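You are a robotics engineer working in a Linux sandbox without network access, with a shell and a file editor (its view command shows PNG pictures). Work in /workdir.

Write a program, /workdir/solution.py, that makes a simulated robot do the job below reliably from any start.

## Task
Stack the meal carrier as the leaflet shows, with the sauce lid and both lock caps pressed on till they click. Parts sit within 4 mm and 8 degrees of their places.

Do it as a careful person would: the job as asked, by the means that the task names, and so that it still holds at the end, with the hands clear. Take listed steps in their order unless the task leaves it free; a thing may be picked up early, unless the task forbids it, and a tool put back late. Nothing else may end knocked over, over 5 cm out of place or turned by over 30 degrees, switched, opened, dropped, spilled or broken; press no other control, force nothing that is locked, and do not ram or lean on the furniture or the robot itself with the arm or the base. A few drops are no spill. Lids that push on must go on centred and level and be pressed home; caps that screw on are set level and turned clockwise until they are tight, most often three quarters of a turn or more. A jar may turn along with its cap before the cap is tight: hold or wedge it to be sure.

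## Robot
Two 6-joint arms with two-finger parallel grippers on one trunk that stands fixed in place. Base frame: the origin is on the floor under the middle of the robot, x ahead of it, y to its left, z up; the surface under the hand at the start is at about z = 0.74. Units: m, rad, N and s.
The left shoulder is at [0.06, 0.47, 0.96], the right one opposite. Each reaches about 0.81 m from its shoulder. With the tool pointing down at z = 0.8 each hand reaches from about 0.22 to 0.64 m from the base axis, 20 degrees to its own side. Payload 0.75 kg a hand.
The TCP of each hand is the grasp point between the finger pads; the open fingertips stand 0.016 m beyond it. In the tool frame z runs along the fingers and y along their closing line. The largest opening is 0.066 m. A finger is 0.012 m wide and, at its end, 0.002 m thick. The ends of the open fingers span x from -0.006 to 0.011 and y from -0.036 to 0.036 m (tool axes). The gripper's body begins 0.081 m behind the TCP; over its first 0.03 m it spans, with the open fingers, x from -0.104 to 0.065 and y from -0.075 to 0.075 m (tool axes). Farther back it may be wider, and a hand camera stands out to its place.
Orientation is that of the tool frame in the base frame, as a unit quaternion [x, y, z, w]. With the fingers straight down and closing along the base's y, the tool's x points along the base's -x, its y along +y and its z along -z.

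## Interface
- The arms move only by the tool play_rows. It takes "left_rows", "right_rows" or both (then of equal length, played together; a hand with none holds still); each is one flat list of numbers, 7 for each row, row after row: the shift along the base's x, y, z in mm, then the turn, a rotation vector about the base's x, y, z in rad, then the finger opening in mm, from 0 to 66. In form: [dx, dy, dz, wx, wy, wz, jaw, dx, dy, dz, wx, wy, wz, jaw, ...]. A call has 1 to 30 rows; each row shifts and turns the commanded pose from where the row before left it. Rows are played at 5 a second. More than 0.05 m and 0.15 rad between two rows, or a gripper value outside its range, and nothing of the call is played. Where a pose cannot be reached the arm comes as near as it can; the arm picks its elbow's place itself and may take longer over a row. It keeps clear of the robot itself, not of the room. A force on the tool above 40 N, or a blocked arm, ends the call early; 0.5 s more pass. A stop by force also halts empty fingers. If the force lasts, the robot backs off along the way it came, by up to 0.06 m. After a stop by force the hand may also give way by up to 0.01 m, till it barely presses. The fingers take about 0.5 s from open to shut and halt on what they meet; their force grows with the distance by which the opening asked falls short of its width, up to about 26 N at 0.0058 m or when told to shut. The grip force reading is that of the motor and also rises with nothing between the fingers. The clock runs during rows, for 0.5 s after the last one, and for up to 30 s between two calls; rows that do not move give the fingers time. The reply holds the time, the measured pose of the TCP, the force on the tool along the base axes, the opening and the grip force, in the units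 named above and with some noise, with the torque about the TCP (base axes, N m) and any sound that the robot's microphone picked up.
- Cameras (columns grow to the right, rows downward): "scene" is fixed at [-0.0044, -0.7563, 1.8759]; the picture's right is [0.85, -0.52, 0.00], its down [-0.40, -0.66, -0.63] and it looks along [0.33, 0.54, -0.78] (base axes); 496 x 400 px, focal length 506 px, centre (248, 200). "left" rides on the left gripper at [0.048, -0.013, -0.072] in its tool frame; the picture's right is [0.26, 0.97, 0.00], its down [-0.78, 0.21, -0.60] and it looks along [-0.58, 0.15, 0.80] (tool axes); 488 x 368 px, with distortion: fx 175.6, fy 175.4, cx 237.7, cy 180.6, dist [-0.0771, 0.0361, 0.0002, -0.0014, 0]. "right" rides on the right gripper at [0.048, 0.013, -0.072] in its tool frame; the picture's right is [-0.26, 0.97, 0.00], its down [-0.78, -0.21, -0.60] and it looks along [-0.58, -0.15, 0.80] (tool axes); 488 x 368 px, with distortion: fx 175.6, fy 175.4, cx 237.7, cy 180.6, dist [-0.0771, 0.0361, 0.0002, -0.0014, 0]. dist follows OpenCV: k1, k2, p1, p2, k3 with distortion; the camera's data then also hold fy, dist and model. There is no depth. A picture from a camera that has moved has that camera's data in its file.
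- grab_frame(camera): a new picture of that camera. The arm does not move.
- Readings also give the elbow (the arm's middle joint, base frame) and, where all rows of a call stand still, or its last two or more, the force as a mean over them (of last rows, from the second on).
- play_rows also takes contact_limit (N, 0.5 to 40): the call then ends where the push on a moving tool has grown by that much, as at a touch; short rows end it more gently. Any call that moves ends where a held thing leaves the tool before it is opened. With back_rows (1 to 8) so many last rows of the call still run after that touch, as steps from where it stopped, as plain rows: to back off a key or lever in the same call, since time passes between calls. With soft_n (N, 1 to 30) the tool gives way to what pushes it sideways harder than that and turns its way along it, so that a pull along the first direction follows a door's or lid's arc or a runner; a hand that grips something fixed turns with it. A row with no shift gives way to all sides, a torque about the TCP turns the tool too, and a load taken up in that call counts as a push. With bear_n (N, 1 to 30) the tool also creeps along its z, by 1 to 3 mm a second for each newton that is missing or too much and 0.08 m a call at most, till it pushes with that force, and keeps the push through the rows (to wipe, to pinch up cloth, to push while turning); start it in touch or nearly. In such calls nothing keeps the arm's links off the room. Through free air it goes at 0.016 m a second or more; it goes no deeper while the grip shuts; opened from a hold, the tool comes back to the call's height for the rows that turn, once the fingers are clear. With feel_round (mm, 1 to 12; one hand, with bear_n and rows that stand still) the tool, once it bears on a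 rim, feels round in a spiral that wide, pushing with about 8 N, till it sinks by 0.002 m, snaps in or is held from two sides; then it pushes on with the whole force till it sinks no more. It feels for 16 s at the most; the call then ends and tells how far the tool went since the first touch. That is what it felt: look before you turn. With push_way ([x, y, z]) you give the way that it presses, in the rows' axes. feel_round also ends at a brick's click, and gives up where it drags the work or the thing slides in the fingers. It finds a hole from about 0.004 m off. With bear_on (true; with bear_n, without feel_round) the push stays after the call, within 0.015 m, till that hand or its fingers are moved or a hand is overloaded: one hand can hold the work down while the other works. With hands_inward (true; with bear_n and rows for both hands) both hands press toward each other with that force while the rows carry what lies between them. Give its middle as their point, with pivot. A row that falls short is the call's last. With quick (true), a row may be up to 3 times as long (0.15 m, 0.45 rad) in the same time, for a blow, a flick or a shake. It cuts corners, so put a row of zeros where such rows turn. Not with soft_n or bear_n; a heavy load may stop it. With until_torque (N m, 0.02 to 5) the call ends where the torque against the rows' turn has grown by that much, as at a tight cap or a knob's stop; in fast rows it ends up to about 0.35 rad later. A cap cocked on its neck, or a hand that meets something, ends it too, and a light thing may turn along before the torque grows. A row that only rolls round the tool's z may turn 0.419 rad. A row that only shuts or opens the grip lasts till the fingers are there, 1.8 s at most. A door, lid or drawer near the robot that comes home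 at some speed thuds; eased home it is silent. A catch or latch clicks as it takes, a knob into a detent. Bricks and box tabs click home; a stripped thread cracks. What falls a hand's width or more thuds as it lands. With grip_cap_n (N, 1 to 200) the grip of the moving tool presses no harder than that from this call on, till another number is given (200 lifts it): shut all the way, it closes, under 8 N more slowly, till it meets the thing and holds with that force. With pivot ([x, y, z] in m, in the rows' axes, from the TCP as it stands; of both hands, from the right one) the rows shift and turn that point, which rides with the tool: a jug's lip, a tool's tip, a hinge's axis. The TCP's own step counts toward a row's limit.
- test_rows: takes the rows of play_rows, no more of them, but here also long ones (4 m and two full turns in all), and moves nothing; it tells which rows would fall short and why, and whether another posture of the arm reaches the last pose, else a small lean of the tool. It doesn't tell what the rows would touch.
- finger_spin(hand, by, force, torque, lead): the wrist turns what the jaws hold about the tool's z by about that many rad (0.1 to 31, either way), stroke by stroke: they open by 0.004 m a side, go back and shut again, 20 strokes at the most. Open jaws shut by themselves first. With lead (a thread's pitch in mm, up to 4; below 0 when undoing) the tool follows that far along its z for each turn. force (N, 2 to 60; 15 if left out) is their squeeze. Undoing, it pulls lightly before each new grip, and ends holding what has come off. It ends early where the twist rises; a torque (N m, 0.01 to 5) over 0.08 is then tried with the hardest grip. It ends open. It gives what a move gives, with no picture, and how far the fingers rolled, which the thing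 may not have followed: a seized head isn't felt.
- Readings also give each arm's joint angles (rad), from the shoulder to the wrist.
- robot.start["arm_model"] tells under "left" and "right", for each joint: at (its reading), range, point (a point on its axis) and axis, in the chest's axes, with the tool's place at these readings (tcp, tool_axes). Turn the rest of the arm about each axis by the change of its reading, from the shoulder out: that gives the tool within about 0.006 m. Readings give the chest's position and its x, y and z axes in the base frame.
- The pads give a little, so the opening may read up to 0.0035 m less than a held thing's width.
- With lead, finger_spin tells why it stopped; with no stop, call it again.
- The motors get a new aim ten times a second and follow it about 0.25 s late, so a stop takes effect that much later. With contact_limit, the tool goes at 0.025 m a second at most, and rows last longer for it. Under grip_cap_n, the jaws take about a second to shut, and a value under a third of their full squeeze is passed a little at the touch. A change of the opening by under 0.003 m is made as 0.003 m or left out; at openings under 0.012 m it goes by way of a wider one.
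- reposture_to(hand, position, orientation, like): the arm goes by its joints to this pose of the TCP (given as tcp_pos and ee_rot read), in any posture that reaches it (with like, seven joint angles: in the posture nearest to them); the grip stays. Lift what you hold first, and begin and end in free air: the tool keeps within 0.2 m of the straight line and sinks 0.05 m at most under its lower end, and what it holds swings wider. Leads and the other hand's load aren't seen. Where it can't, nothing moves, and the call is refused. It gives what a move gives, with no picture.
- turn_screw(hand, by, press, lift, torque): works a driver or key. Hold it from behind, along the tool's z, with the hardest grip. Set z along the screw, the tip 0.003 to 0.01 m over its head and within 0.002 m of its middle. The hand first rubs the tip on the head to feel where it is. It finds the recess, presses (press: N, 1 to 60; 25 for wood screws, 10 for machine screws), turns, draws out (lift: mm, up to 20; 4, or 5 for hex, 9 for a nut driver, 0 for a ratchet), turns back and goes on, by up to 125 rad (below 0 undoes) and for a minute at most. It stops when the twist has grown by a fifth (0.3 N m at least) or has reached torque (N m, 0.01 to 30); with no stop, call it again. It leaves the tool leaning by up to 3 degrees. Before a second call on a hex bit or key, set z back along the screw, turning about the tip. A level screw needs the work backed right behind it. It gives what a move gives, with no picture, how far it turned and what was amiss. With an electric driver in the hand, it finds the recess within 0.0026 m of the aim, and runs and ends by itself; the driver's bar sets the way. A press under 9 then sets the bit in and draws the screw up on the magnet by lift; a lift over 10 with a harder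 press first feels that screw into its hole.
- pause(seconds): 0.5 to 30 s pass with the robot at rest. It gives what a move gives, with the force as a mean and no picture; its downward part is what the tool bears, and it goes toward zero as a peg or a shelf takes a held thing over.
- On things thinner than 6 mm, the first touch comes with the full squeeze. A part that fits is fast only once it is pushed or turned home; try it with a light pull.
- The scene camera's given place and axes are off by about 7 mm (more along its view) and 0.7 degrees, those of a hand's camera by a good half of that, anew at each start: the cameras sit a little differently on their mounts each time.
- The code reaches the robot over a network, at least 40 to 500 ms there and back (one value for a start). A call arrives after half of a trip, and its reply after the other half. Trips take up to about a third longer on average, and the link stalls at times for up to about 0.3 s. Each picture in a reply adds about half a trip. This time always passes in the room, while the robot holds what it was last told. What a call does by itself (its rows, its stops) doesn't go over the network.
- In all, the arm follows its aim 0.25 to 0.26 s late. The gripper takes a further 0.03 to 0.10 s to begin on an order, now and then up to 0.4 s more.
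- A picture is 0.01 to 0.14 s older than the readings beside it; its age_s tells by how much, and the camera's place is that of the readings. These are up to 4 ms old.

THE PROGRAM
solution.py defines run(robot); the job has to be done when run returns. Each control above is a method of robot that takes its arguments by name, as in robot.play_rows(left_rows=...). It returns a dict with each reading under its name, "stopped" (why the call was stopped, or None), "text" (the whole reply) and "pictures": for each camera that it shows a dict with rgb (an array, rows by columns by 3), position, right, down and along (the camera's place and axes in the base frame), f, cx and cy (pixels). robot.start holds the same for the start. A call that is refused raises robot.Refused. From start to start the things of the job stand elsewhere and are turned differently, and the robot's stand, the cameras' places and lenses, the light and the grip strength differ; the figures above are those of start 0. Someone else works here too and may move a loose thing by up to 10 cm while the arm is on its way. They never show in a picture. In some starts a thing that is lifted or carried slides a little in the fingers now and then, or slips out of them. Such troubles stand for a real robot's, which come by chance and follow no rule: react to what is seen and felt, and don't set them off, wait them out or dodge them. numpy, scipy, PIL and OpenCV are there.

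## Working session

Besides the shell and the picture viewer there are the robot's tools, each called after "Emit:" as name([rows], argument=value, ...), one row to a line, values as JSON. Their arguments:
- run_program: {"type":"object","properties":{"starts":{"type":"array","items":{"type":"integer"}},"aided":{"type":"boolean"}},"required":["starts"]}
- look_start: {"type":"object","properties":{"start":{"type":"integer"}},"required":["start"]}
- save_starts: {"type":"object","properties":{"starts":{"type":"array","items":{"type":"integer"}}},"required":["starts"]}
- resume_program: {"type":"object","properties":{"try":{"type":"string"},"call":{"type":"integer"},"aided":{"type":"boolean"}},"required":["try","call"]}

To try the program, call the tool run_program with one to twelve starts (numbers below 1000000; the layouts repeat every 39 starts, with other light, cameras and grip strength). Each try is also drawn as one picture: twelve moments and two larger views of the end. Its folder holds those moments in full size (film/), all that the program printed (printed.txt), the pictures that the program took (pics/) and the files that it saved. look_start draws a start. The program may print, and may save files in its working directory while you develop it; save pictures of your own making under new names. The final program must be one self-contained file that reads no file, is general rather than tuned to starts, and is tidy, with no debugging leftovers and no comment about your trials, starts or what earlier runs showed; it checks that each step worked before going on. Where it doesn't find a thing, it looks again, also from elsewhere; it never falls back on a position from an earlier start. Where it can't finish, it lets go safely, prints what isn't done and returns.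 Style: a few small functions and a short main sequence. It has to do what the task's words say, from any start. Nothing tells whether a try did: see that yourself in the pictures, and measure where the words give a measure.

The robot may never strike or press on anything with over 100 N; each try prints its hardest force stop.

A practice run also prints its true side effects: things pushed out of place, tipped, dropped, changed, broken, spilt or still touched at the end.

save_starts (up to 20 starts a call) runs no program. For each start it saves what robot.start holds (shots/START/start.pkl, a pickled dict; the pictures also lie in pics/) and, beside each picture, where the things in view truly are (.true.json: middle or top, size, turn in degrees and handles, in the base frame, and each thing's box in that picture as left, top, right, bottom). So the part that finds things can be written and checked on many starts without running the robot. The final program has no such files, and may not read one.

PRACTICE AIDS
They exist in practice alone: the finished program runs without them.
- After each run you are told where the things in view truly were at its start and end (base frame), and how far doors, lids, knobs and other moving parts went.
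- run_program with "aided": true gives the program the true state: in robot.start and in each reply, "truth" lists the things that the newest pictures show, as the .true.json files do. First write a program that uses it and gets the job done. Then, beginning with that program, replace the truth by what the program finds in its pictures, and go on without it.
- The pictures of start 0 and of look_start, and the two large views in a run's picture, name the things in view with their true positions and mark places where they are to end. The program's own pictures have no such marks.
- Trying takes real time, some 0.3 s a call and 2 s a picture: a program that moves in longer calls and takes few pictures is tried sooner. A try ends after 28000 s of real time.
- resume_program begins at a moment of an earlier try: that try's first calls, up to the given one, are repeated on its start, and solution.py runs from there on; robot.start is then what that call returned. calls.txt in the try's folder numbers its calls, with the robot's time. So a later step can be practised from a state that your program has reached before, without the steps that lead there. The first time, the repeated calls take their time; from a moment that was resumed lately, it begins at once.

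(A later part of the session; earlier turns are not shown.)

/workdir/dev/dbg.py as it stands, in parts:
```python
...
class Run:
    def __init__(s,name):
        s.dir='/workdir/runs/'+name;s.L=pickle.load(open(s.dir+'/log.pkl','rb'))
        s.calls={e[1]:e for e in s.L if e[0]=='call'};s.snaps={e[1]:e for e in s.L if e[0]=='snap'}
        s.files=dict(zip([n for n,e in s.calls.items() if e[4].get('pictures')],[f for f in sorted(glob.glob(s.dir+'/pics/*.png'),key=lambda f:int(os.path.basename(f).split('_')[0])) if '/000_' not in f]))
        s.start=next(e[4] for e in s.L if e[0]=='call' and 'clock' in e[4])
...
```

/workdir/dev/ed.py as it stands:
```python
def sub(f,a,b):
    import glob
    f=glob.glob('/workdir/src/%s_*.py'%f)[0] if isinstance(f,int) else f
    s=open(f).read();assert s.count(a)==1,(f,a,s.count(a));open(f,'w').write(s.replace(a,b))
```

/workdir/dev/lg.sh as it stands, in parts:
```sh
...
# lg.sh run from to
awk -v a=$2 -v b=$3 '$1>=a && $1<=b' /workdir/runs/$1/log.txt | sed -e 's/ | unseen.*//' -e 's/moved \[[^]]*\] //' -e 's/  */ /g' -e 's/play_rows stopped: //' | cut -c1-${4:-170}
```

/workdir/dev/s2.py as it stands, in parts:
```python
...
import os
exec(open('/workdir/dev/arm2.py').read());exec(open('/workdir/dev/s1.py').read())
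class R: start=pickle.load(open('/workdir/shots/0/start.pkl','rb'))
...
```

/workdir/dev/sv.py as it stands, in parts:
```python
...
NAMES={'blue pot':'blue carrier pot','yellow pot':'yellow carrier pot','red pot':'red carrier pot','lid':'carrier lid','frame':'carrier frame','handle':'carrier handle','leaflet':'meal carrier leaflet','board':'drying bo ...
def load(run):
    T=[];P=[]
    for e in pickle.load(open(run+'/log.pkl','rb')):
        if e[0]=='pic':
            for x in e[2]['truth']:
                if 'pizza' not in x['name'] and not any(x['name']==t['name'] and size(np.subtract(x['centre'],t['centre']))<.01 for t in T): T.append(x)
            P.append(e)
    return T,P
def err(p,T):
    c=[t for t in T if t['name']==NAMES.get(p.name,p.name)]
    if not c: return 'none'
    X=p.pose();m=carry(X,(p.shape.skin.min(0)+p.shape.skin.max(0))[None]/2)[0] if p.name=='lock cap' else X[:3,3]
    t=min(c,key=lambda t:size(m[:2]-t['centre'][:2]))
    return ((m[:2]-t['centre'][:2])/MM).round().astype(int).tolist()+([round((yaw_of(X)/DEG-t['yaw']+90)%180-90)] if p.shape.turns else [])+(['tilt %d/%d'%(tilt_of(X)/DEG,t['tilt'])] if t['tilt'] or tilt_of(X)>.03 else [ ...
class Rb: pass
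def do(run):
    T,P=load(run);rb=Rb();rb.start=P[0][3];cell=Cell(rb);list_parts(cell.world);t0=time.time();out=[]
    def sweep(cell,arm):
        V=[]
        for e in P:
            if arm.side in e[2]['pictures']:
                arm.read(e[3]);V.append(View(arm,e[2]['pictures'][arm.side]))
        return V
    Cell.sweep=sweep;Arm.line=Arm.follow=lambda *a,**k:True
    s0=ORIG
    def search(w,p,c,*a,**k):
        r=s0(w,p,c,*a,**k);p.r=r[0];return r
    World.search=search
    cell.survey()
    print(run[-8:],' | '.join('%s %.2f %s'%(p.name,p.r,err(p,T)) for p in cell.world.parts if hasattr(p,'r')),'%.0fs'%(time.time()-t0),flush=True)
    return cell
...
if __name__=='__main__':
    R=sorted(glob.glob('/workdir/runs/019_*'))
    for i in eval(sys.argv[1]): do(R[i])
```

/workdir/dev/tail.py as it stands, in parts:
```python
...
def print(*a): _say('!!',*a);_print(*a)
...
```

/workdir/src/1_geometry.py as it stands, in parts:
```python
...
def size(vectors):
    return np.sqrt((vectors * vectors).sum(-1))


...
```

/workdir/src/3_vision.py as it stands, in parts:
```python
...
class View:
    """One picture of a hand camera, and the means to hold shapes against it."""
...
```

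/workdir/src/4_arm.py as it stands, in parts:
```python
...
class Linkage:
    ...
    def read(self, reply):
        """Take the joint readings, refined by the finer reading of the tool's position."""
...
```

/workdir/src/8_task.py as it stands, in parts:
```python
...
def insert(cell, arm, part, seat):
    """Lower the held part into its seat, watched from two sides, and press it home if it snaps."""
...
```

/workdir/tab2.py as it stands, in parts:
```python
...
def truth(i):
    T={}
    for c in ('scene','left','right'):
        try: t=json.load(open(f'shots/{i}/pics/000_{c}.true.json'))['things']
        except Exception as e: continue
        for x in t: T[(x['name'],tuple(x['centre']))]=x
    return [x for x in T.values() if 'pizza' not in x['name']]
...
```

Emit:
run_program(starts=[60,61,63,64,65,66,67,68,69,71,72,73], aided=true)

```text
start 60: the program ran to its end; ended at 57 s after 38 calls; force stops 0; side effects: none; picture: runs/022_start60/film.png
truly, at the start (base frame, m): carrier frame middle [0.563, -0.053, 0.839], turned -80.0 degrees; blue carrier pot middle [0.35, 0.144, 0.767], turned -88.0 degrees; yellow carrier pot middle [0.511, 0.182, 0.767], turned -91.0 degrees; red carrier pot middle [0.327, 0.354, 0.767], turned -149.0 degrees; carrier lid middle [0.312, -0.232, 0.748], turned -79.0 degrees; carrier lid middle [0.471, -0.246, 0.748], turned 71.0 degrees; carrier lid middle [0.291, -0.391, 0.748], turned -86.0 degrees; pot divider middle [0.642, -0.44, 0.766], turned -97.0 degrees; sauce tub middle [0.283, -0.503, 0.754], turned 3.0 degrees; carrier handle middle [0.311, -0.056, 0.762], turned -118.0 degrees; sauce lid middle [0.589, -0.373, 0.754], turned -11.0 degrees; lock cap middle [0.47, -0.437, 0.75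], turned 11.0 degrees; drying board middle [0.592, -0.434, 0.751], turned -97.0 degrees
truly, at the end (base frame, m): carrier frame middle [0.563, -0.053, 0.839], turned -80.0 degrees; blue carrier pot middle [0.35, 0.144, 0.767], turned -88.0 degrees; yellow carrier pot middle [0.511, 0.182, 0.767], turned -91.0 degrees; red carrier pot middle [0.327, 0.354, 0.767], turned -149.0 degrees; carrier lid middle [0.312, -0.232, 0.748], turned -79.0 degrees; carrier lid middle [0.471, -0.246, 0.748], turned 71.0 degrees; carrier lid middle [0.291, -0.391, 0.748], turned -86.0 degrees; pot divider middle [0.642, -0.44, 0.766], turned -97.0 degrees; sauce tub middle [0.283, -0.503, 0.754], turned 3.0 degrees; carrier handle middle [0.311, -0.056, 0.762], turned -118.0 degrees; sauce lid middle [0.589, -0.373, 0.754], turned -11.0 degrees; lock cap middle [0.47, -0.437, 0.75], turned 11.0 degrees; drying board middle [0.592, -0.434, 0.751], turned -97.0 degrees; white pizza box lid flap middle [0.4, -0.725, 0.741], turned to 0.0 degrees (shut 90.0, open 0.0)
truly, parts that move: white pizza box lid flap turns from 90 (shut) to 0 (open) degrees: 0 at the start, 0 to 0 on the way, 0 at the end; white pizza box right lid wing turns from 90 (shut) to 0 (open) degrees: 0 at the start, 0 to 0 on the way, 0 at the end

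start 61: the program ran to its end; ended at 55 s after 38 calls; force stops 0; side effects: none; picture: runs/022_start61/film.png
truly, at the start (base frame, m): carrier frame middle [0.486, 0.032, 0.839], turned -96.0 degrees; blue carrier pot middle [0.35, 0.232, 0.767], turned -87.0 degrees; yellow carrier pot middle [0.537, 0.26, 0.767], turned -90.0 degrees; red carrier pot middle [0.324, 0.436, 0.767], turned -142.0 degrees; carrier lid middle [0.296, -0.124, 0.748], turned -88.0 degrees; carrier lid middle [0.508, -0.139, 0.748], turned -84.0 degrees; carrier lid middle [0.292, -0.294, 0.748], turned -164.0 degrees; pot divider middle [0.535, -0.31, 0.766], turned -90.0 degrees; sauce tub middle [0.631, -0.224, 0.754], turned 62.0 degrees; carrier handle middle [0.339, 0.035, 0.762], turned -78.0 degrees; sauce lid middle [0.417, -0.256, 0.754], turned -92.0 degrees; lock cap middle [0.415, -0.088, 0.75], turned 97.0 degrees; lock cap middle [0.411, -0.378, 0.759], turned -123.0 degrees; meal carrier leaflet middle [0.727, 0.047, 0.873], turned -94.0 degrees; drying board middle [0.485, -0.31, 0.751], turned -90.0 degrees
truly, at the end (base frame, m): carrier frame middle [0.486, 0.032, 0.839], turned -96.0 degrees; blue carrier pot middle [0.35, 0.232, 0.767], turned -87.0 degrees; yellow carrier pot middle [0.537, 0.26, 0.767], turned -90.0 degrees; red carrier pot middle [0.324, 0.436, 0.767], turned -142.0 degrees; carrier lid middle [0.296, -0.124, 0.748], turned -88.0 degrees; carrier lid middle [0.508, -0.139, 0.748], turned -84.0 degrees; carrier lid middle [0.292, -0.294, 0.748], turned -164.0 degrees; pot divider middle [0.535, -0.31, 0.766], turned -90.0 degrees; sauce tub middle [0.631, -0.224, 0.754], turned 62.0 degrees; carrier handle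 middle [0.339, 0.035, 0.762], turned -78.0 degrees; sauce lid middle [0.417, -0.256, 0.754], turned -92.0 degrees; lock cap middle [0.415, -0.088, 0.75], turned 97.0 degrees; lock cap middle [0.411, -0.378, 0.759], turned -123.0 degrees; white pizza box lid flap middle [0.4, -0.625, 0.741], turned to 0.0 degrees (shut 90.0, open 0.0); drying board middle [0.485, -0.31, 0.751], turned -90.0 degrees; white pizza box left lid wing middle [0.304, -0.722, 0.741], turned to 0.0 degrees (shut 90.0, open 0.0)
truly, parts that move: white pizza box lid flap turns from 90 (shut) to 0 (open) degrees: 0 at the start, 0 to 0 on the way, 0 at the end; white pizza box left lid wing turns from 90 (shut) to 0 (open) degrees: 0 at the start, 0 to 0 on the way, 0 at the end; white pizza box right lid wing turns from 90 (shut) to 0 (open) degrees: 0 at the start, 0 to 0 on the way, 0 at the end; white pizza box lid turns from 90 (shut) to 0 (open) degrees: 0 at the start, 0 to 0 on the way, 0 at the end

start 63: the program ran to its end; ended at 55 s after 38 calls; force stops 0; side effects: none; picture: runs/022_start63/film.png
truly, at the start (base frame, m): carrier frame middle [0.581, 0.096, 0.839], turned -175.0 degrees; blue carrier pot middle [0.354, 0.287, 0.767], turned -111.0 degrees; yellow carrier pot middle [0.551, 0.306, 0.767], turned -97.0 degrees; red carrier pot middle [0.504, 0.511, 0.767], turned 143.0 degrees; carrier lid middle [0.401, -0.099, 0.748], turned 94.0 degrees; carrier lid middle [0.563, -0.064, 0.748], turned 81.0 degrees; carrier lid middle [0.342, -0.274, 0.748], turned -104.0 degrees; pot divider middle [0.585, -0.26, 0.766], turned -90.0 degrees; sauce tub middle [0.707, -0.164, 0.754], turned 167.0 degrees; carrier handle middle [0.413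, 0.077, 0.762], turned -84.0 degrees; sauce lid middle [0.555, -0.43, 0.745], turned 157.0 degrees; lock cap middle [0.467, -0.273, 0.759], turned 66.0 degrees; lock cap middle [0.375, -0.38, 0.75], turned 59.0 degrees; drying board middle [0.535, -0.26, 0.751], turned -90.0 degrees
truly, at the end (base frame, m): carrier frame middle [0.581, 0.096, 0.839], turned -175.0 degrees; blue carrier pot middle [0.354, 0.287, 0.767], turned -111.0 degrees; yellow carrier pot middle [0.551, 0.306, 0.767], turned -97.0 degrees; red carrier pot middle [0.504, 0.511, 0.767], turned 143.0 degrees; carrier lid middle [0.401, -0.099, 0.748], turned 94.0 degrees; carrier lid middle [0.563, -0.064, 0.748], turned 81.0 degrees; carrier lid middle [0.342, -0.274, 0.748], turned -104.0 degrees; pot divider middle [0.585, -0.26, 0.766], turned -90.0 degrees; sauce tub middle [0.707, -0.164, 0.754], turned 167.0 degrees; carrier handle middle [0.413, 0.077, 0.762], turned -84.0 degrees; sauce lid middle [0.555, -0.43, 0.745], turned 157.0 degrees; lock cap middle [0.467, -0.273, 0.759], turned 66.0 degrees; lock cap middle [0.375, -0.38, 0.75], turned 59.0 degrees; white pizza box lid flap middle [0.45, -0.575, 0.741], turned to 0.0 degrees (shut 90.0, open 0.0); white pizza box left lid wing middle [0.354, -0.672, 0.741], turned to 0.0 degrees (shut 90.0, open 0.0); white pizza box lid middle [0.45, -0.676, 0.741], turned to 0.0 degrees (shut 90.0, open 0.0)
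truly, parts that move: white pizza box lid flap turns from 90 (shut) to 0 (open) degrees: 0 at the start, 0 to 0 on the way, 0 at the end; white pizza box left lid wing turns from 90 (shut) to 0 (open) degrees: 0 at the start, 0 to 0 on the way, 0 at the end; white pizza box lid turns from 90 (shut) to 0 (open) degrees: 0 at the start, 0 to 0 on the way, 0 at the end; white pizza box right lid wing turns from 90 (shut) to 0 (open) degrees: 0 at the start, 0 to 0 on the way, 0 at the end

start 64: the program ran to its end; ended at 62 s after 38 calls; force stops 0; side effects: none; picture: runs/022_start64/film.png
truly, at the start (base frame, m): carrier frame middle [0.355, 0.026, 0.839], turned -93.0 degrees; blue carrier pot middle [0.333, 0.222, 0.767], turned 91.0 degrees; yellow carrier pot middle [0.477, 0.234, 0.767], turned -84.0 degrees; red carrier pot middle [0.441, 0.446, 0.767], turned 108.0 degrees; carrier lid middle [0.318, -0.148, 0.748], turned -86.0 degrees; carrier lid middle [0.49, -0.135, 0.748], turned -90.0 degrees; carrier lid middle [0.306, -0.33, 0.748], turned 175.0 degrees; pot divider middle [0.527, -0.295, 0.766], turned -89.0 degrees; sauce tub middle [0.591, -0.016, 0.754], turned -139.0 degrees; carrier handle middle [0.507, 0.032, 0.762], turned -83.0 degrees; sauce lid middle [0.71, -0.198, 0.745], turned 172.0 degrees; lock cap middle [0.612, -0.329, 0.75], turned -64.0 degrees; lock cap middle [0.477, -0.346, 0.759], turned 122.0 degrees; drying board middle [0.477, -0.295, 0.751], turned -89.0 degrees
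truly, at the end (base frame, m): carrier frame middle [0.355, 0.026, 0.839], turned -93.0 degrees; blue carrier pot middle [0.333, 0.222, 0.767], turned 91.0 degrees; yellow carrier pot middle [0.477, 0.234, 0.767], turned -84.0 degrees; red carrier pot middle [0.441, 0.446, 0.767], turned 108.0 degrees; carrier lid middle [0.318, -0.148, 0.748], turned -86.0 degrees; carrier lid middle [0.49, -0.135, 0.748], turned -90.0 degrees; carrier lid middle [0.306, -0.33, 0.748], turned 175.0 degrees; pot divider middle [0.527, -0.295, 0.766], turned -89.0 degrees; sauce tub middle [0.591, -0.016, 0.754], turned -139.0 degrees; carrier handle middle [0.507, 0.032, 0.762], turned -83.0 degrees; sauce lid middle [0.71, -0.198, 0.745], turned 172.0 degrees; lock cap middle [0.612, -0.329, 0.75], turned -64.0 degrees; lock cap middle [0.477, -0.346, 0.759], turned 122.0 degrees; white pizza box lid flap middle [0.4, -0.625, 0.741], turned to 0.0 degrees (shut 90.0, open 0.0); drying board middle [0.477, -0.295, 0.751], turned -89.0 degrees; white pizza box left lid wing middle [0.304, -0.722, 0.741], turned to 0.0 degrees (shut 90.0, open 0.0)
truly, parts that move: white pizza box lid flap turns from 90 (shut) to 0 (open) degrees: 0 at the start, 0 to 0 on the way, 0 at the end; white pizza box left lid wing turns from 90 (shut) to 0 (open) degrees: 0 at the start, 0 to 0 on the way, 0 at the end; white pizza box right lid wing turns from 90 (shut) to 0 (open) degrees: 0 at the start, 0 to 0 on the way, 0 at the end

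start 65: the program ran to its end; ended at 55 s after 38 calls; force stops 0; side effects: none; picture: runs/022_start65/film.png
truly, at the start (base frame, m): carrier frame middle [0.539, -0.052, 0.839], turned 81.0 degrees; blue carrier pot middle [0.328, 0.116, 0.767], turned -84.0 degrees; yellow carrier pot middle [0.563, 0.141, 0.767], turned 167.0 degrees; red carrier pot middle [0.399, 0.334, 0.767], turned 46.0 degrees; carrier lid middle [0.288, -0.152, 0.748], turned -85.0 degrees; carrier lid middle [0.583, -0.264, 0.748], turned 84.0 degrees; carrier lid middle [0.369, -0.387, 0.748], turned -75.0 degrees; pot divider middle [0.614, -0.444, 0.766], turned -89.0 degrees; sauce tub middle [0.468, -0.186, 0.754], turned -19.0 degrees; carrier handle middle [0.406, -0.118, 0.762], turned -90.0 degrees; sauce lid middle [0.294, -0.514, 0.745], turned -110.0 degrees; lock cap middle [0.49, -0.581, 0.75], turned 75.0 degrees; lock cap middle [0.524, -0.511, 0.759], turned -49.0 degrees; drying board middle [0.564, -0.445, 0.751], turned -89.0 degrees
truly, at the end (base frame, m): carrier frame middle [0.539, -0.052, 0.839], turned 81.0 degrees; blue carrier pot middle [0.328, 0.116, 0.767], turned -84.0 degrees; yellow carrier pot middle [0.563, 0.141, 0.767], turned 167.0 degrees; red carrier pot middle [0.399, 0.334, 0.767], turned 46.0 degrees; carrier lid middle [0.288, -0.152, 0.748], turned -85.0 degrees; carrier lid middle [0.583, -0.264, 0.748], turned 84.0 degrees; carrier lid middle [0.369, -0.387, 0.748], turned -75.0 degrees; pot divider middle [0.614, -0.444, 0.766], turned -89.0 degrees; carrier handle middle [0.406, -0.118, 0.762], turned -90.0 degrees; sauce lid middle [0.294, -0.514, 0.745], turned -110.0 degrees; lock cap middle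 [0.49, -0.581, 0.75], turned 75.0 degrees; lock cap middle [0.524, -0.511, 0.759], turned -49.0 degrees; drying board middle [0.564, -0.445, 0.751], turned -89.0 degrees; white pizza box lid flap middle [0.4, -0.725, 0.741], turned to 0.0 degrees (shut 90.0, open 0.0)
truly, parts that move: white pizza box lid flap turns from 90 (shut) to 0 (open) degrees: 0 at the start, 0 to 0 on the way, 0 at the end; white pizza box right lid wing turns from 90 (shut) to 0 (open) degrees: 0 at the start, 0 to 0 on the way, 0 at the end

start 66: the program ran to its end; ended at 55 s after 38 calls; force stops 0; side effects: none; picture: runs/022_start66/film.png
truly, at the start (base frame, m): carrier frame middle [0.446, -0.011, 0.839], turned 97.0 degrees; blue carrier pot middle [0.365, 0.18, 0.767], turned -90.0 degrees; yellow carrier pot middle [0.587, 0.228, 0.767], turned 167.0 degrees; red carrier pot middle [0.396, 0.372, 0.767], turned 78.0 degrees; carrier lid middle [0.353, -0.2, 0.748], turned -92.0 degrees; carrier lid middle [0.625, -0.034, 0.748], turned 74.0 degrees; carrier lid middle [0.412, -0.344, 0.748], turned -91.0 degrees; pot divider middle [0.703, -0.301, 0.766], turned -80.0 degrees; sauce tub middle [0.427, -0.452, 0.754], turned -109.0 degrees; carrier handle middle [0.304, -0.017, 0.762], turned -93.0 degrees; sauce lid middle [0.481, -0.221, 0.745], turned -129.0 degrees; lock cap middle [0.613, -0.463, 0.75], turned 21.0 degrees; lock cap middle [0.605, -0.142, 0.75], turned -35.0 degrees
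truly, at the end (base frame, m): carrier frame middle [0.446, -0.011, 0.839], turned 97.0 degrees; blue carrier pot middle [0.365, 0.18, 0.767], turned -90.0 degrees; yellow carrier pot middle [0.587, 0.228, 0.767], turned 167.0 degrees; red carrier pot middle [0.396, 0.372, 0.767], turned 78.0 degrees; carrier lid middle [0.353, -0.2, 0.748], turned -92.0 degrees; carrier lid middle [0.625, -0.034, 0.748], turned 74.0 degrees; carrier lid middle [0.412, -0.344, 0.748], turned -91.0 degrees; pot divider middle [0.703, -0.301, 0.766], turned -80.0 degrees; sauce tub middle [0.427, -0.452, 0.754], turned -109.0 degrees; carrier handle middle [0.304, -0.017, 0.762], turned -93.0 degrees; sauce lid middle [0.481, -0.221, 0.745], turned -129.0 degrees; lock cap middle [0.613, -0.463, 0.75], turned 21.0 degrees; white pizza box lid flap middle [0.45, -0.675, 0.741], turned to 0.0 degrees (shut 90.0, open 0.0)
truly, parts that move: white pizza box lid flap turns from 90 (shut) to 0 (open) degrees: 0 at the start, 0 to 0 on the way, 0 at the end; white pizza box lid turns from 90 (shut) to 0 (open) degrees: 0 at the start, 0 to 0 on the way, 0 at the end; white pizza box right lid wing turns from 90 (shut) to 0 (open) degrees: 0 at the start, 0 to 0 on the way, 0 at the end

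start 67: the program ran to its end; ended at 57 s after 38 calls; force stops 0; side effects: none; picture: runs/022_start67/film.png
truly, at the start (base frame, m): carrier frame middle [0.564, 0.003, 0.839], turned 2.0 degrees; blue carrier pot middle [0.333, 0.185, 0.767], turned -89.0 degrees; yellow carrier pot middle [0.547, 0.18, 0.767], turned -152.0 degrees; red carrier pot middle [0.462, 0.355, 0.767], turned -180.0 degrees; carrier lid middle [0.345, -0.233, 0.748], turned -105.0 degrees; carrier lid middle [0.526, -0.147, 0.748], turned 179.0 degrees; carrier lid middle [0.357, -0.39, 0.748], turned -82.0 degrees; pot divider middle [0.573, -0.357, 0.766], turned -92.0 degrees; sauce tub middle [0.772, -0.339, 0.754], turned 114.0 degrees; carrier handle middle [0.393, -0.018, 0.762], turned -106.0 degrees; sauce lid middle [0.653, -0.487, 0.745], turned 65.0 degrees; lock cap middle [0.492, -0.479, 0.75], turned -141.0 degrees; lock cap middle [0.631, -0.174, 0.75], turned 1.0 degrees; drying board middle [0.523, -0.355, 0.751], turned -92.0 degrees
truly, at the end (base frame, m): carrier frame middle [0.564, 0.003, 0.839], turned 2.0 degrees; blue carrier pot middle [0.333, 0.185, 0.767], turned -89.0 degrees; yellow carrier pot middle [0.547, 0.18, 0.767], turned -152.0 degrees; red carrier pot middle [0.462, 0.355, 0.767], turned -180.0 degrees; carrier lid middle [0.345, -0.233, 0.748], turned -105.0 degrees; carrier lid middle [0.526, -0.147, 0.748], turned 179.0 degrees; carrier lid middle [0.357, -0.39, 0.748], turned -82.0 degrees; pot divider middle [0.573, -0.357, 0.766], turned -92.0 degrees; sauce tub middle [0.772, -0.339, 0.754], turned 114.0 degrees; carrier handle middle [0.393, -0.018, 0.762], turned -106.0 degrees; sauce lid middle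 [0.653, -0.487, 0.745], turned 65.0 degrees; lock cap middle [0.492, -0.479, 0.75], turned -141.0 degrees; lock cap middle [0.631, -0.174, 0.75], turned 1.0 degrees; drying board middle [0.523, -0.355, 0.751], turned -92.0 degrees; white pizza box lid flap middle [0.45, -0.675, 0.741], turned to 0.0 degrees (shut 90.0, open 0.0)
truly, parts that move: white pizza box lid flap turns from 90 (shut) to 0 (open) degrees: 0 at the start, 0 to 0 on the way, 0 at the end; white pizza box lid turns from 90 (shut) to 0 (open) degrees: 0 at the start, 0 to 0 on the way, 0 at the end; white pizza box right lid wing turns from 90 (shut) to 0 (open) degrees: 0 at the start, 0 to 0 on the way, 0 at the end

start 68: the program ran to its end; ended at 53 s after 38 calls; force stops 0; side effects: none; picture: runs/022_start68/film.png
truly, at the start (base frame, m): carrier frame middle [0.465, -0.063, 0.839], turned -95.0 degrees; blue carrier pot middle [0.353, 0.127, 0.767], turned -92.0 degrees; yellow carrier pot middle [0.539, 0.145, 0.767], turned -71.0 degrees; red carrier pot middle [0.352, 0.352, 0.767], turned -163.0 degrees; carrier lid middle [0.282, -0.129, 0.748], turned 175.0 degrees; carrier lid middle [0.499, -0.235, 0.748], turned -91.0 degrees; carrier lid middle [0.299, -0.452, 0.748], turned 178.0 degrees; pot divider middle [0.519, -0.399, 0.766], turned -94.0 degrees; sauce tub middle [0.405, -0.346, 0.763], turned 100.0 degrees; carrier handle middle [0.592, -0.069, 0.762], turned -106.0 degrees; sauce lid middle [0.606, -0.229, 0.745], turned -148.0 degrees; lock cap middle [0.632, -0.339, 0.75], turned -132.0 degrees; lock cap middle [0.679, -0.398, 0.75], turned 139.0 degrees; drying board middle [0.469, -0.396, 0.751], turned -94.0 degrees
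truly, at the end (base frame, m): carrier frame middle [0.465, -0.063, 0.839], turned -95.0 degrees; blue carrier pot middle [0.353, 0.127, 0.767], turned -92.0 degrees; yellow carrier pot middle [0.539, 0.145, 0.767], turned -71.0 degrees; red carrier pot middle [0.352, 0.352, 0.767], turned -163.0 degrees; carrier lid middle [0.282, -0.129, 0.748], turned 175.0 degrees; carrier lid middle [0.499, -0.235, 0.748], turned -91.0 degrees; carrier lid middle [0.299, -0.452, 0.748], turned 178.0 degrees; pot divider middle [0.519, -0.399, 0.766], turned -94.0 degrees; sauce tub middle [0.405, -0.346, 0.763], turned 100.0 degrees; carrier handle middle [0.592, -0.069, 0.762], turned -106.0 degrees; sauce lid middle [0.606, -0.229, 0.745], turned -148.0 degrees; lock cap middle [0.632, -0.339, 0.75], turned -132.0 degrees; lock cap middle [0.679, -0.398, 0.75], turned 139.0 degrees; drying board middle [0.469, -0.396, 0.751], turned -94.0 degrees; white pizza box lid flap middle [0.4, -0.725, 0.741], turned to 0.0 degrees (shut 90.0, open 0.0)
truly, parts that move: white pizza box lid flap turns from 90 (shut) to 0 (open) degrees: 0 at the start, 0 to 0 on the way, 0 at the end; white pizza box right lid wing turns from 90 (shut) to 0 (open) degrees: 0 at the start, 0 to 0 on the way, 0 at the end

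start 69: the program ran to its end; ended at 56 s after 38 calls; force stops 0; side effects: none; picture: runs/022_start69/film.png
truly, at the start (base frame, m): carrier frame middle [0.507, -0.013, 0.839], turned 2.0 degrees; blue carrier pot middle [0.334, 0.193, 0.767], turned -85.0 degrees; yellow carrier pot middle [0.555, 0.162, 0.767], turned -97.0 degrees; red carrier pot middle [0.414, 0.386, 0.767], turned 2.0 degrees; carrier lid middle [0.348, -0.197, 0.748], turned -92.0 degrees; carrier lid middle [0.533, -0.193, 0.748], turned -99.0 degrees; carrier lid middle [0.349, -0.333, 0.748], turned -89.0 degrees; pot divider middle [0.585, -0.36, 0.766], turned -90.0 degrees; sauce tub middle [0.748, -0.25, 0.754], turned 8.0 degrees; carrier handle middle [0.314, -0.017, 0.762], turned 102.0 degrees; sauce lid middle [0.651, -0.199, 0.745], turned 164.0 degrees; lock cap middle [0.442, -0.311, 0.75], turned 58.0 degrees; lock cap middle [0.389, -0.101, 0.75], turned -66.0 degrees; drying board middle [0.535, -0.36, 0.751], turned -90.0 degrees
truly, at the end (base frame, m): carrier frame middle [0.507, -0.013, 0.839], turned 2.0 degrees; blue carrier pot middle [0.334, 0.193, 0.767], turned -85.0 degrees; yellow carrier pot middle [0.555, 0.162, 0.767], turned -97.0 degrees; red carrier pot middle [0.414, 0.386, 0.767], turned 2.0 degrees; carrier lid middle [0.348, -0.197, 0.748], turned -92.0 degrees; carrier lid middle [0.533, -0.193, 0.748], turned -99.0 degrees; carrier lid middle [0.349, -0.333, 0.748], turned -89.0 degrees; pot divider middle [0.585, -0.36, 0.766], turned -90.0 degrees; sauce tub middle [0.748, -0.25, 0.754], turned 8.0 degrees; carrier handle middle [0.314, -0.017, 0.762], turned 102.0 degrees; sauce lid middle [0.651, -0.199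, 0.745], turned 164.0 degrees; lock cap middle [0.442, -0.311, 0.75], turned 58.0 degrees; lock cap middle [0.389, -0.101, 0.75], turned -66.0 degrees; drying board middle [0.535, -0.36, 0.751], turned -90.0 degrees; white pizza box lid flap middle [0.45, -0.675, 0.741], turned to 0.0 degrees (shut 90.0, open 0.0)
truly, parts that move: white pizza box lid flap turns from 90 (shut) to 0 (open) degrees: 0 at the start, 0 to 0 on the way, 0 at the end; white pizza box right lid wing turns from 90 (shut) to 0 (open) degrees: 0 at the start, 0 to 0 on the way, 0 at the end

start 71: the program ran to its end; ended at 58 s after 38 calls; force stops 0; side effects: none; picture: runs/022_start71/film.png
truly, at the start (base frame, m): carrier frame middle [0.55, -0.003, 0.839], turned 2.0 degrees; blue carrier pot middle [0.344, 0.218, 0.767], turned -91.0 degrees; yellow carrier pot middle [0.543, 0.162, 0.767], turned -13.0 degrees; red carrier pot middle [0.519, 0.389, 0.767], turned -6.0 degrees; carrier lid middle [0.454, -0.155, 0.748], turned 10.0 degrees; carrier lid middle [0.612, -0.205, 0.748], turned 77.0 degrees; carrier lid middle [0.355, -0.313, 0.748], turned -89.0 degrees; pot divider middle [0.592, -0.372, 0.766], turned -90.0 degrees; sauce tub middle [0.464, -0.363, 0.763], turned -65.0 degrees; carrier handle middle [0.341, -0.001, 0.762], turned -85.0 degrees; sauce lid middle [0.331, -0.486, 0.745], turned -160.0 degrees; lock cap middle [0.519, -0.504, 0.75], turned -180.0 degrees; lock cap middle [0.693, -0.45, 0.75], turned -78.0 degrees; drying board middle [0.542, -0.372, 0.751], turned -90.0 degrees
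truly, at the end (base frame, m): carrier frame middle [0.55, -0.003, 0.839], turned 2.0 degrees; blue carrier pot middle [0.344, 0.218, 0.767], turned -91.0 degrees; yellow carrier pot middle [0.543, 0.162, 0.767], turned -13.0 degrees; red carrier pot middle [0.519, 0.389, 0.767], turned -6.0 degrees; carrier lid middle [0.454, -0.155, 0.748], turned 10.0 degrees; carrier lid middle [0.612, -0.205, 0.748], turned 77.0 degrees; carrier lid middle [0.355, -0.313, 0.748], turned -89.0 degrees; pot divider middle [0.592, -0.372, 0.766], turned -90.0 degrees; sauce tub middle [0.464, -0.363, 0.763], turned -65.0 degrees; carrier handle middle [0.341, -0.001, 0.762], turned -85.0 degrees; sauce lid middle [0.331, -0.486, 0.745], turned -160.0 degrees; lock cap middle [0.519, -0.504, 0.75], turned -180.0 degrees; lock cap middle [0.693, -0.45, 0.75], turned -78.0 degrees; drying board middle [0.542, -0.372, 0.751], turned -90.0 degrees; white pizza box lid flap middle [0.45, -0.675, 0.741], turned to 0.0 degrees (shut 90.0, open 0.0)
truly, parts that move: white pizza box lid flap turns from 90 (shut) to 0 (open) degrees: 0 at the start, 0 to 0 on the way, 0 at the end; white pizza box right lid wing turns from 90 (shut) to 0 (open) degrees: 0 at the start, 0 to 0 on the way, 0 at the end

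start 72: the program ran to its end; ended at 55 s after 38 calls; force stops 0; side effects: none; picture: runs/022_start72/film.png
truly, at the start (base frame, m): carrier frame middle [0.468, 0.141, 0.839], turned -96.0 degrees; blue carrier pot middle [0.316, 0.41, 0.767], turned -87.0 degrees; yellow carrier pot middle [0.541, 0.331, 0.767], turned 11.0 degrees; red carrier pot middle [0.503, 0.518, 0.767], turned -115.0 degrees; carrier lid middle [0.343, -0.05, 0.748], turned -88.0 degrees; carrier lid middle [0.54, -0.046, 0.748], turned 95.0 degrees; carrier lid middle [0.3, -0.271, 0.748], turned 21.0 degrees; pot divider middle [0.523, -0.228, 0.766], turned -91.0 degrees; sauce tub middle [0.631, 0.074, 0.754], turned -120.0 degrees; carrier handle middle [0.298, 0.145, 0.762], turned 135.0 degrees; sauce lid middle [0.652, -0.146, 0.745], turned -77.0 degrees; lock cap middle [0.411, -0.232, 0.759], turned -20.0 degrees; lock cap middle [0.66, -0.215, 0.75], turned 161.0 degrees; white pizza box lid middle [0.4, -0.626, 0.741], turned to 0.0 degrees (shut 90.0, open 0.0); white pizza box back wall middle [0.4, -0.731, 0.741], turned to -0.0 degrees (shut 90.0, open 0.0); white pizza box left lid wing middle [0.304, -0.622, 0.741], turned to 0.0 degrees (shut 90.0, open 0.0)
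truly, at the end (base frame, m): carrier frame middle [0.468, 0.141, 0.839], turned -96.0 degrees; blue carrier pot middle [0.316, 0.41, 0.767], turned -87.0 degrees; yellow carrier pot middle [0.541, 0.331, 0.767], turned 11.0 degrees; red carrier pot middle [0.503, 0.518, 0.767], turned -115.0 degrees; carrier lid middle [0.343, -0.05, 0.748], turned -88.0 degrees; carrier lid middle [0.54, -0.046, 0.748], turned 95.0 degrees; carrier lid middle [0.3, -0.271, 0.748], turned 21.0 degrees; pot divider middle [0.523, -0.228, 0.766], turned -91.0 degrees; sauce tub middle [0.631, 0.074, 0.754], turned -120.0 degrees; carrier handle middle [0.298, 0.145, 0.762], turned 135.0 degrees; sauce lid middle [0.652, -0.146, 0.745], turned -77.0 degrees; lock cap middle [0.411, -0.232, 0.759], turned -20.0 degrees; lock cap middle [0.66, -0.215, 0.75], turned 161.0 degrees; white pizza box lid flap middle [0.4, -0.525, 0.741], turned to 0.0 degrees (shut 90.0, open 0.0); white pizza box left lid wing middle [0.304, -0.622, 0.741], turned to 0.0 degrees (shut 90.0, open 0.0); white pizza box lid middle [0.4, -0.626, 0.741], turned to 0.0 degrees (shut 90.0, open 0.0)
truly, parts that move: white pizza box lid turns from 90 (shut) to 0 (open) degrees: 0 at the start, 0 to 0 on the way, 0 at the end; white pizza box back wall turns from 90 (shut) to 0 (open) degrees: -0 at the start, -0 to -0 on the way, -0 at the end; white pizza box left lid wing turns from 90 (shut) to 0 (open) degrees: 0 at the start, 0 to 0 on the way, 0 at the end; white pizza box left back ear turns from 90 (shut) to 0 (open) degrees: 0 at the start, 0 to 0 on the way, 0 at the end; white pizza box lid flap turns from 90 (shut) to 0 (open) degrees: 0 at the start, 0 to 0 on the way, 0 at the end; white pizza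 box right lid wing turns from 90 (shut) to 0 (open) degrees: 0 at the start, 0 to 0 on the way, 0 at the end

start 73: the program ran to its end; ended at 57 s after 38 calls; force stops 0; side effects: none; picture: runs/022_start73/film.png
truly, at the start (base frame, m): carrier frame middle [0.49, -0.07, 0.839], turned -88.0 degrees; blue carrier pot middle [0.314, 0.141, 0.767], turned -85.0 degrees; yellow carrier pot middle [0.548, 0.126, 0.767], turned -78.0 degrees; red carrier pot middle [0.465, 0.349, 0.767], turned 66.0 degrees; carrier lid middle [0.297, -0.221, 0.748], turned -84.0 degrees; carrier lid middle [0.45, -0.246, 0.748], turned 74.0 degrees; carrier lid middle [0.294, -0.369, 0.748], turned -93.0 degrees; pot divider middle [0.535, -0.41, 0.766], turned -90.0 degrees; sauce tub middle [0.321, -0.526, 0.754], turned -141.0 degrees; carrier handle middle [0.336, -0.051, 0.762], turned -87.0 degrees; sauce lid middle [0.651, -0.357, 0.745], turned -114.0 degrees; lock cap middle [0.57, -0.292, 0.75], turned -24.0 degrees; lock cap middle [0.74, -0.319, 0.75], turned -99.0 degrees; drying board middle [0.485, -0.41, 0.751], turned -90.0 degrees; meal carrier leaflet middle [0.761, 0.041, 0.873], turned -97.0 degrees
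truly, at the end (base frame, m): carrier frame middle [0.49, -0.07, 0.839], turned -88.0 degrees; blue carrier pot middle [0.314, 0.141, 0.767], turned -85.0 degrees; yellow carrier pot middle [0.548, 0.126, 0.767], turned -78.0 degrees; red carrier pot middle [0.465, 0.349, 0.767], turned 66.0 degrees; carrier lid middle [0.297, -0.221, 0.748], turned -84.0 degrees; carrier lid middle [0.45, -0.246, 0.748], turned 74.0 degrees; carrier lid middle [0.294, -0.369, 0.748], turned -93.0 degrees; pot divider middle [0.535, -0.41, 0.766], turned -90.0 degrees; sauce tub middle [0.321, -0.526, 0.754], turned -141.0 degrees; carrier handle middle [0.336, -0.051, 0.762], turned -87.0 degrees; sauce lid middle [0.651, -0.357, 0.745], turned -114.0 degrees; lock cap middle [0.57, -0.292, 0.75], turned -24.0 degrees; lock cap middle [0.74, -0.319, 0.75], turned -99.0 degrees; drying board middle [0.485, -0.41, 0.751], turned -90.0 degrees; white pizza box lid flap middle [0.4, -0.725, 0.741], turned to 0.0 degrees (shut 90.0, open 0.0)
truly, parts that move: white pizza box lid flap turns from 90 (shut) to 0 (open) degrees: 0 at the start, 0 to 0 on the way, 0 at the end; white pizza box right lid wing turns from 90 (shut) to 0 (open) degrees: 0 at the start, 0 to 0 on the way, 0 at the end
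```

Emit:
run_program(starts=[75,76,77], aided=true)

```text
start 75: the program ran to its end; ended at 65 s after 38 calls; force stops 0; side effects: none; picture: runs/023_start75/film.png
truly, at the start (base frame, m): carrier frame middle [0.487, 0.053, 0.839], turned -1.0 degrees; blue carrier pot middle [0.402, 0.239, 0.767], turned -90.0 degrees; yellow carrier pot middle [0.589, 0.232, 0.767], turned -87.0 degrees; red carrier pot middle [0.45, 0.41, 0.767], turned -4.0 degrees; carrier lid middle [0.342, -0.128, 0.748], turned 176.0 degrees; carrier lid middle [0.492, -0.102, 0.748], turned -78.0 degrees; carrier lid middle [0.345, -0.271, 0.748], turned -94.0 degrees; pot divider middle [0.59, -0.301, 0.766], turned -92.0 degrees; sauce tub middle [0.638, -0.242, 0.759], turned 164.0 degrees; carrier handle middle [0.303, 0.098, 0.762], turned -90.0 degrees; sauce lid middle [0.408, -0.415, 0.745], turned -29.0 degrees; lock cap middle [0.604, -0.067, 0.75], turned -16.0 degrees; drying board middle [0.54, -0.299, 0.751], turned -92.0 degrees
truly, at the end (base frame, m): carrier frame middle [0.487, 0.053, 0.839], turned -1.0 degrees; blue carrier pot middle [0.402, 0.239, 0.767], turned -90.0 degrees; yellow carrier pot middle [0.589, 0.232, 0.767], turned -87.0 degrees; red carrier pot middle [0.45, 0.41, 0.767], turned -4.0 degrees; carrier lid middle [0.342, -0.128, 0.748], turned 176.0 degrees; carrier lid middle [0.492, -0.102, 0.748], turned -78.0 degrees; carrier lid middle [0.345, -0.271, 0.748], turned -94.0 degrees; pot divider middle [0.59, -0.301, 0.766], turned -92.0 degrees; sauce tub middle [0.638, -0.242, 0.759], turned 164.0 degrees; carrier handle middle [0.303, 0.098, 0.762], turned -90.0 degrees; sauce lid middle [0.408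, -0.415, 0.745], turned -29.0 degrees; lock cap middle [0.626, -0.434, 0.75], turned 73.0 degrees; lock cap middle [0.604, -0.067, 0.75], turned -16.0 degrees; white pizza box lid flap middle [0.45, -0.625, 0.741], turned to 0.0 degrees (shut 90.0, open 0.0); drying board middle [0.54, -0.299, 0.751], turned -92.0 degrees; white pizza box left lid wing middle [0.354, -0.722, 0.741], turned to 0.0 degrees (shut 90.0, open 0.0)
truly, parts that move: white pizza box lid flap turns from 90 (shut) to 0 (open) degrees: 0 at the start, 0 to 0 on the way, 0 at the end; white pizza box left lid wing turns from 90 (shut) to 0 (open) degrees: 0 at the start, 0 to 0 on the way, 0 at the end; white pizza box lid turns from 90 (shut) to 0 (open) degrees: 0 at the start, 0 to 0 on the way, 0 at the end; white pizza box right lid wing turns from 90 (shut) to 0 (open) degrees: 0 at the start, 0 to 0 on the way, 0 at the end

start 76: the program ran to its end; ended at 55 s after 38 calls; force stops 0; side effects: none; picture: runs/023_start76/film.png
truly, at the start (base frame, m): carrier frame middle [0.51, -0.01, 0.839], turned -90.0 degrees; blue carrier pot middle [0.385, 0.189, 0.767], turned -104.0 degrees; yellow carrier pot middle [0.587, 0.198, 0.767], turned -162.0 degrees; red carrier pot middle [0.52, 0.401, 0.767], turned -131.0 degrees; carrier lid middle [0.387, -0.183, 0.748], turned -93.0 degrees; carrier lid middle [0.552, -0.189, 0.748], turned -33.0 degrees; carrier lid middle [0.337, -0.347, 0.748], turned -78.0 degrees; pot divider middle [0.585, -0.36, 0.766], turned -90.0 degrees; sauce tub middle [0.744, -0.347, 0.754], turned -94.0 degrees; carrier handle middle [0.366, -0.001, 0.762], turned -123.0 degrees; sauce lid middle [0.597, -0.473, 0.745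], turned 149.0 degrees; lock cap middle [0.31, -0.481, 0.75], turned 60.0 degrees; lock cap middle [0.432, -0.36, 0.75], turned 91.0 degrees; drying board middle [0.535, -0.36, 0.751], turned -90.0 degrees
truly, at the end (base frame, m): carrier frame middle [0.51, -0.01, 0.839], turned -90.0 degrees; blue carrier pot middle [0.385, 0.189, 0.767], turned -104.0 degrees; yellow carrier pot middle [0.587, 0.198, 0.767], turned -162.0 degrees; red carrier pot middle [0.52, 0.401, 0.767], turned -131.0 degrees; carrier lid middle [0.387, -0.183, 0.748], turned -93.0 degrees; carrier lid middle [0.552, -0.189, 0.748], turned -33.0 degrees; carrier lid middle [0.337, -0.347, 0.748], turned -78.0 degrees; pot divider middle [0.585, -0.36, 0.766], turned -90.0 degrees; sauce tub middle [0.744, -0.347, 0.754], turned -94.0 degrees; carrier handle middle [0.366, -0.001, 0.762], turned -123.0 degrees; sauce lid middle [0.597, -0.473, 0.745], turned 149.0 degrees; lock cap middle [0.31, -0.481, 0.75], turned 60.0 degrees; lock cap middle [0.432, -0.36, 0.75], turned 91.0 degrees; drying board middle [0.535, -0.36, 0.751], turned -90.0 degrees; white pizza box lid flap middle [0.45, -0.675, 0.741], turned to 0.0 degrees (shut 90.0, open 0.0)
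truly, parts that move: white pizza box lid flap turns from 90 (shut) to 0 (open) degrees: 0 at the start, 0 to 0 on the way, 0 at the end; white pizza box left lid wing turns from 90 (shut) to 0 (open) degrees: 0 at the start, 0 to 0 on the way, 0 at the end; white pizza box right lid wing turns from 90 (shut) to 0 (open) degrees: 0 at the start, 0 to 0 on the way, 0 at the end

start 77: the program ran to its end; ended at 56 s after 38 calls; force stops 0; side effects: none; picture: runs/023_start77/film.png
truly, at the start (base frame, m): carrier frame middle [0.423, -0.087, 0.839], turned -4.0 degrees; blue carrier pot middle [0.331, 0.149, 0.767], turned -114.0 degrees; yellow carrier pot middle [0.548, 0.154, 0.767], turned -167.0 degrees; red carrier pot middle [0.367, 0.34, 0.767], turned 0.0 degrees; carrier lid middle [0.295, -0.256, 0.748], turned -96.0 degrees; carrier lid middle [0.49, -0.235, 0.748], turned -90.0 degrees; carrier lid middle [0.415, -0.484, 0.748], turned 171.0 degrees; pot divider middle [0.658, -0.44, 0.766], turned -115.0 degrees; sauce tub middle [0.621, -0.252, 0.754], turned 132.0 degrees; carrier handle middle [0.264, -0.072, 0.762], turned -87.0 degrees; sauce lid middle [0.594, -0.422, 0.754], turned 135.0 degrees; lock cap middle [0.581, -0.17, 0.75], turned 0.0 degrees; lock cap middle [0.4, -0.308, 0.75], turned 23.0 degrees; drying board middle [0.613, -0.42, 0.751], turned -115.0 degrees
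truly, at the end (base frame, m): carrier frame middle [0.423, -0.087, 0.839], turned -4.0 degrees; blue carrier pot middle [0.331, 0.149, 0.767], turned -114.0 degrees; yellow carrier pot middle [0.548, 0.154, 0.767], turned -167.0 degrees; red carrier pot middle [0.367, 0.34, 0.767], turned 0.0 degrees; carrier lid middle [0.295, -0.256, 0.748], turned -96.0 degrees; carrier lid middle [0.49, -0.235, 0.748], turned -90.0 degrees; carrier lid middle [0.415, -0.484, 0.748], turned 171.0 degrees; pot divider middle [0.658, -0.44, 0.766], turned -115.0 degrees; sauce tub middle [0.621, -0.252, 0.754], turned 132.0 degrees; carrier handle middle [0.264, -0.072, 0.762], turned -87.0 degrees; sauce lid middle [0.594, -0.422, 0.754], turned 135.0 degrees; lock cap middle [0.581, -0.17, 0.75], turned 0.0 degrees; lock cap middle [0.4, -0.308, 0.75], turned 23.0 degrees; white pizza box lid flap middle [0.4, -0.725, 0.741], turned to 0.0 degrees (shut 90.0, open 0.0); drying board middle [0.613, -0.42, 0.751], turned -115.0 degrees
truly, parts that move: white pizza box lid flap turns from 90 (shut) to 0 (open) degrees: 0 at the start, 0 to 0 on the way, 0 at the end; white pizza box right lid wing turns from 90 (shut) to 0 (open) degrees: 0 at the start, 0 to 0 on the way, 0 at the end
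```

```bash
cd /workdir; cat > dev/mkdata.py <<'EOF'
from lib import *
import json
os.makedirs('/workdir/data',exist_ok=True);ALL={}
def merge(T,new):
    for x in new:
        if 'pizza' not in x['name'] and not any(x['name']==t['name'] and size(np.subtract(x['centre'],t['centre']))<.01 for t in T): T.append(x)
for r in sorted(glob.glob('/workdir/runs/019_*')+glob.glob('/workdir/runs/02[123]_*')):
    i=int(r.split('start')[1]);T=[];P=[];L=pickle.load(open(r+'/log.pkl','rb'))
    if '019' in r:
        for e in L:
            if e[0]=='pic':
                merge(T,e[2]['truth']);(k,p),=e[2]['pictures'].items();P.append((k,{a:b for a,b in e[3].items() if a not in('pictures','truth')},p))
    else:
        F=iter([f for f in sorted(glob.glob(r+'/pics/*.png')) if '/000_' not in f])
        for e in L:
            if e[0]=='call' and e[2]=='play_rows': d=e[4]
            elif e[0]=='call':
                merge(T,e[4]['truth']);(k,p),=e[4]['pictures'].items();P.append((k,d,dict(p,rgb=cv2.imread(next(F))[...,::-1].copy())))
    ALL[i%39]=T;pickle.dump((T,P),open('/workdir/data/%d.pkl'%(i%39),'wb'))
json.dump(ALL,open('/workdir/data/truth.json','w'))
for i in range(39):
    T=ALL[i];o=[]
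    for t in T:
        c=np.array(t['centre']);d=min(size(c[:2]-[.06,.47]),size(c[:2]-[.06,-.47]))
        if 'leaf' not in t['name'] and (d>.66 or t['tilt'] or 'div' in t['name'] and d>.58): o.append('%s d%.0f%s'%(t['name'].split()[-1] if 'sauce l' not in t['name'] else 'SL',d*100,' tilt%d'%t['tilt'] if t['tilt'] else ''))
    print(i,len(T),', '.join(o))
EOF
python dev/mkdata.py; python - <<'EOF'
import sys;sys.path.insert(0,'/workdir/dev')
from ed import sub
s=open('/workdir/dev/sv.py').read()
a=s.index('def load');b=s.index('def err')
s=s[:a]+"def load(i): return pickle.load(open('/workdir/data/%d.pkl'%i,'rb'))\n"+s[b:]
s=s.replace("rb.start=P[0][3]","rb.start=P[0][1]").replace("""            if arm.side in e[2]['pictures']:
                arm.read(e[3]);V.append(View(arm,e[2]['pictures'][arm.side]))""","""            if arm.side==e[0]:
                arm.read(e[1]);V.append(View(arm,e[2]))""").replace("run[-8:]","run").replace("do(R[i])","do(i)")
s=s.replace("""' | '.join('%s %.2f %s'%(p.name,p.r,err(p,T)) for p in cell.world.parts if hasattr(p,'r'))""","""' '.join('%s:%02d%s'%(p.name[:2]+p.name[-1],p.r*100,'' if good(p,T) else '!%s'%err(p,T)) for p in cell.world.parts if hasattr(p,'r'))""")
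s=s.replace("class Rb","""def good(p,T):
    e=err(p,T)
    return e!='none' and max(map(abs,e[:2]))<12 and not isinstance(e[-1],str) and (len(e)<3 or abs(e[2])<4)
class Rb""")
open('/workdir/dev/sv.py','w').write(s)
EOF
(python dev/sv.py "[2,4,6,8,10,12,14,15,16,18,19,20,21,22]" > v/sv_a.txt 2>&1 &); (python dev/sv.py "[24,25,26,27,28,29,30,32,33,34,36,37,38]" > v/sv_b.txt 2>&1 &)
```

```text
0 15 
1 15 divider d58, cap d63 tilt89
2 15 
3 15 tub d54 tilt27, SL d69
4 15 
5 15 tub d33 tilt18
6 15 lid d72, divider d62
7 15 
8 15 cap d66
9 15 
10 15 frame d66, tub d72, SL d69
11 15 SL d44 tilt20, cap d70, cap d68
12 15 tub d68, cap d67
13 15 divider d63, SL d68
14 15 
15 15 pot d66, SL d70, cap d67
16 15 tub d68
17 15 frame d68, tub d68, cap d42 tilt89
18 15 cap d68
19 15 tub d66
20 15 divider d59, cap d68
21 15 divider d58
22 15 
23 15 SL d68
24 15 tub d72
25 15 tub d70, SL d70
26 15 
27 15 lid d71, divider d66
28 15 frame d69, tub d72
29 15 handle d67
30 15 tub d72
31 15 SL d62 tilt14, cap d72
32 15 frame d68
33 15 tub d69, SL d67
34 15 cap d70
35 15 cap d47 tilt89
36 15 tub d62 tilt17, cap d68
37 15 tub d69
38 15 divider d60
```

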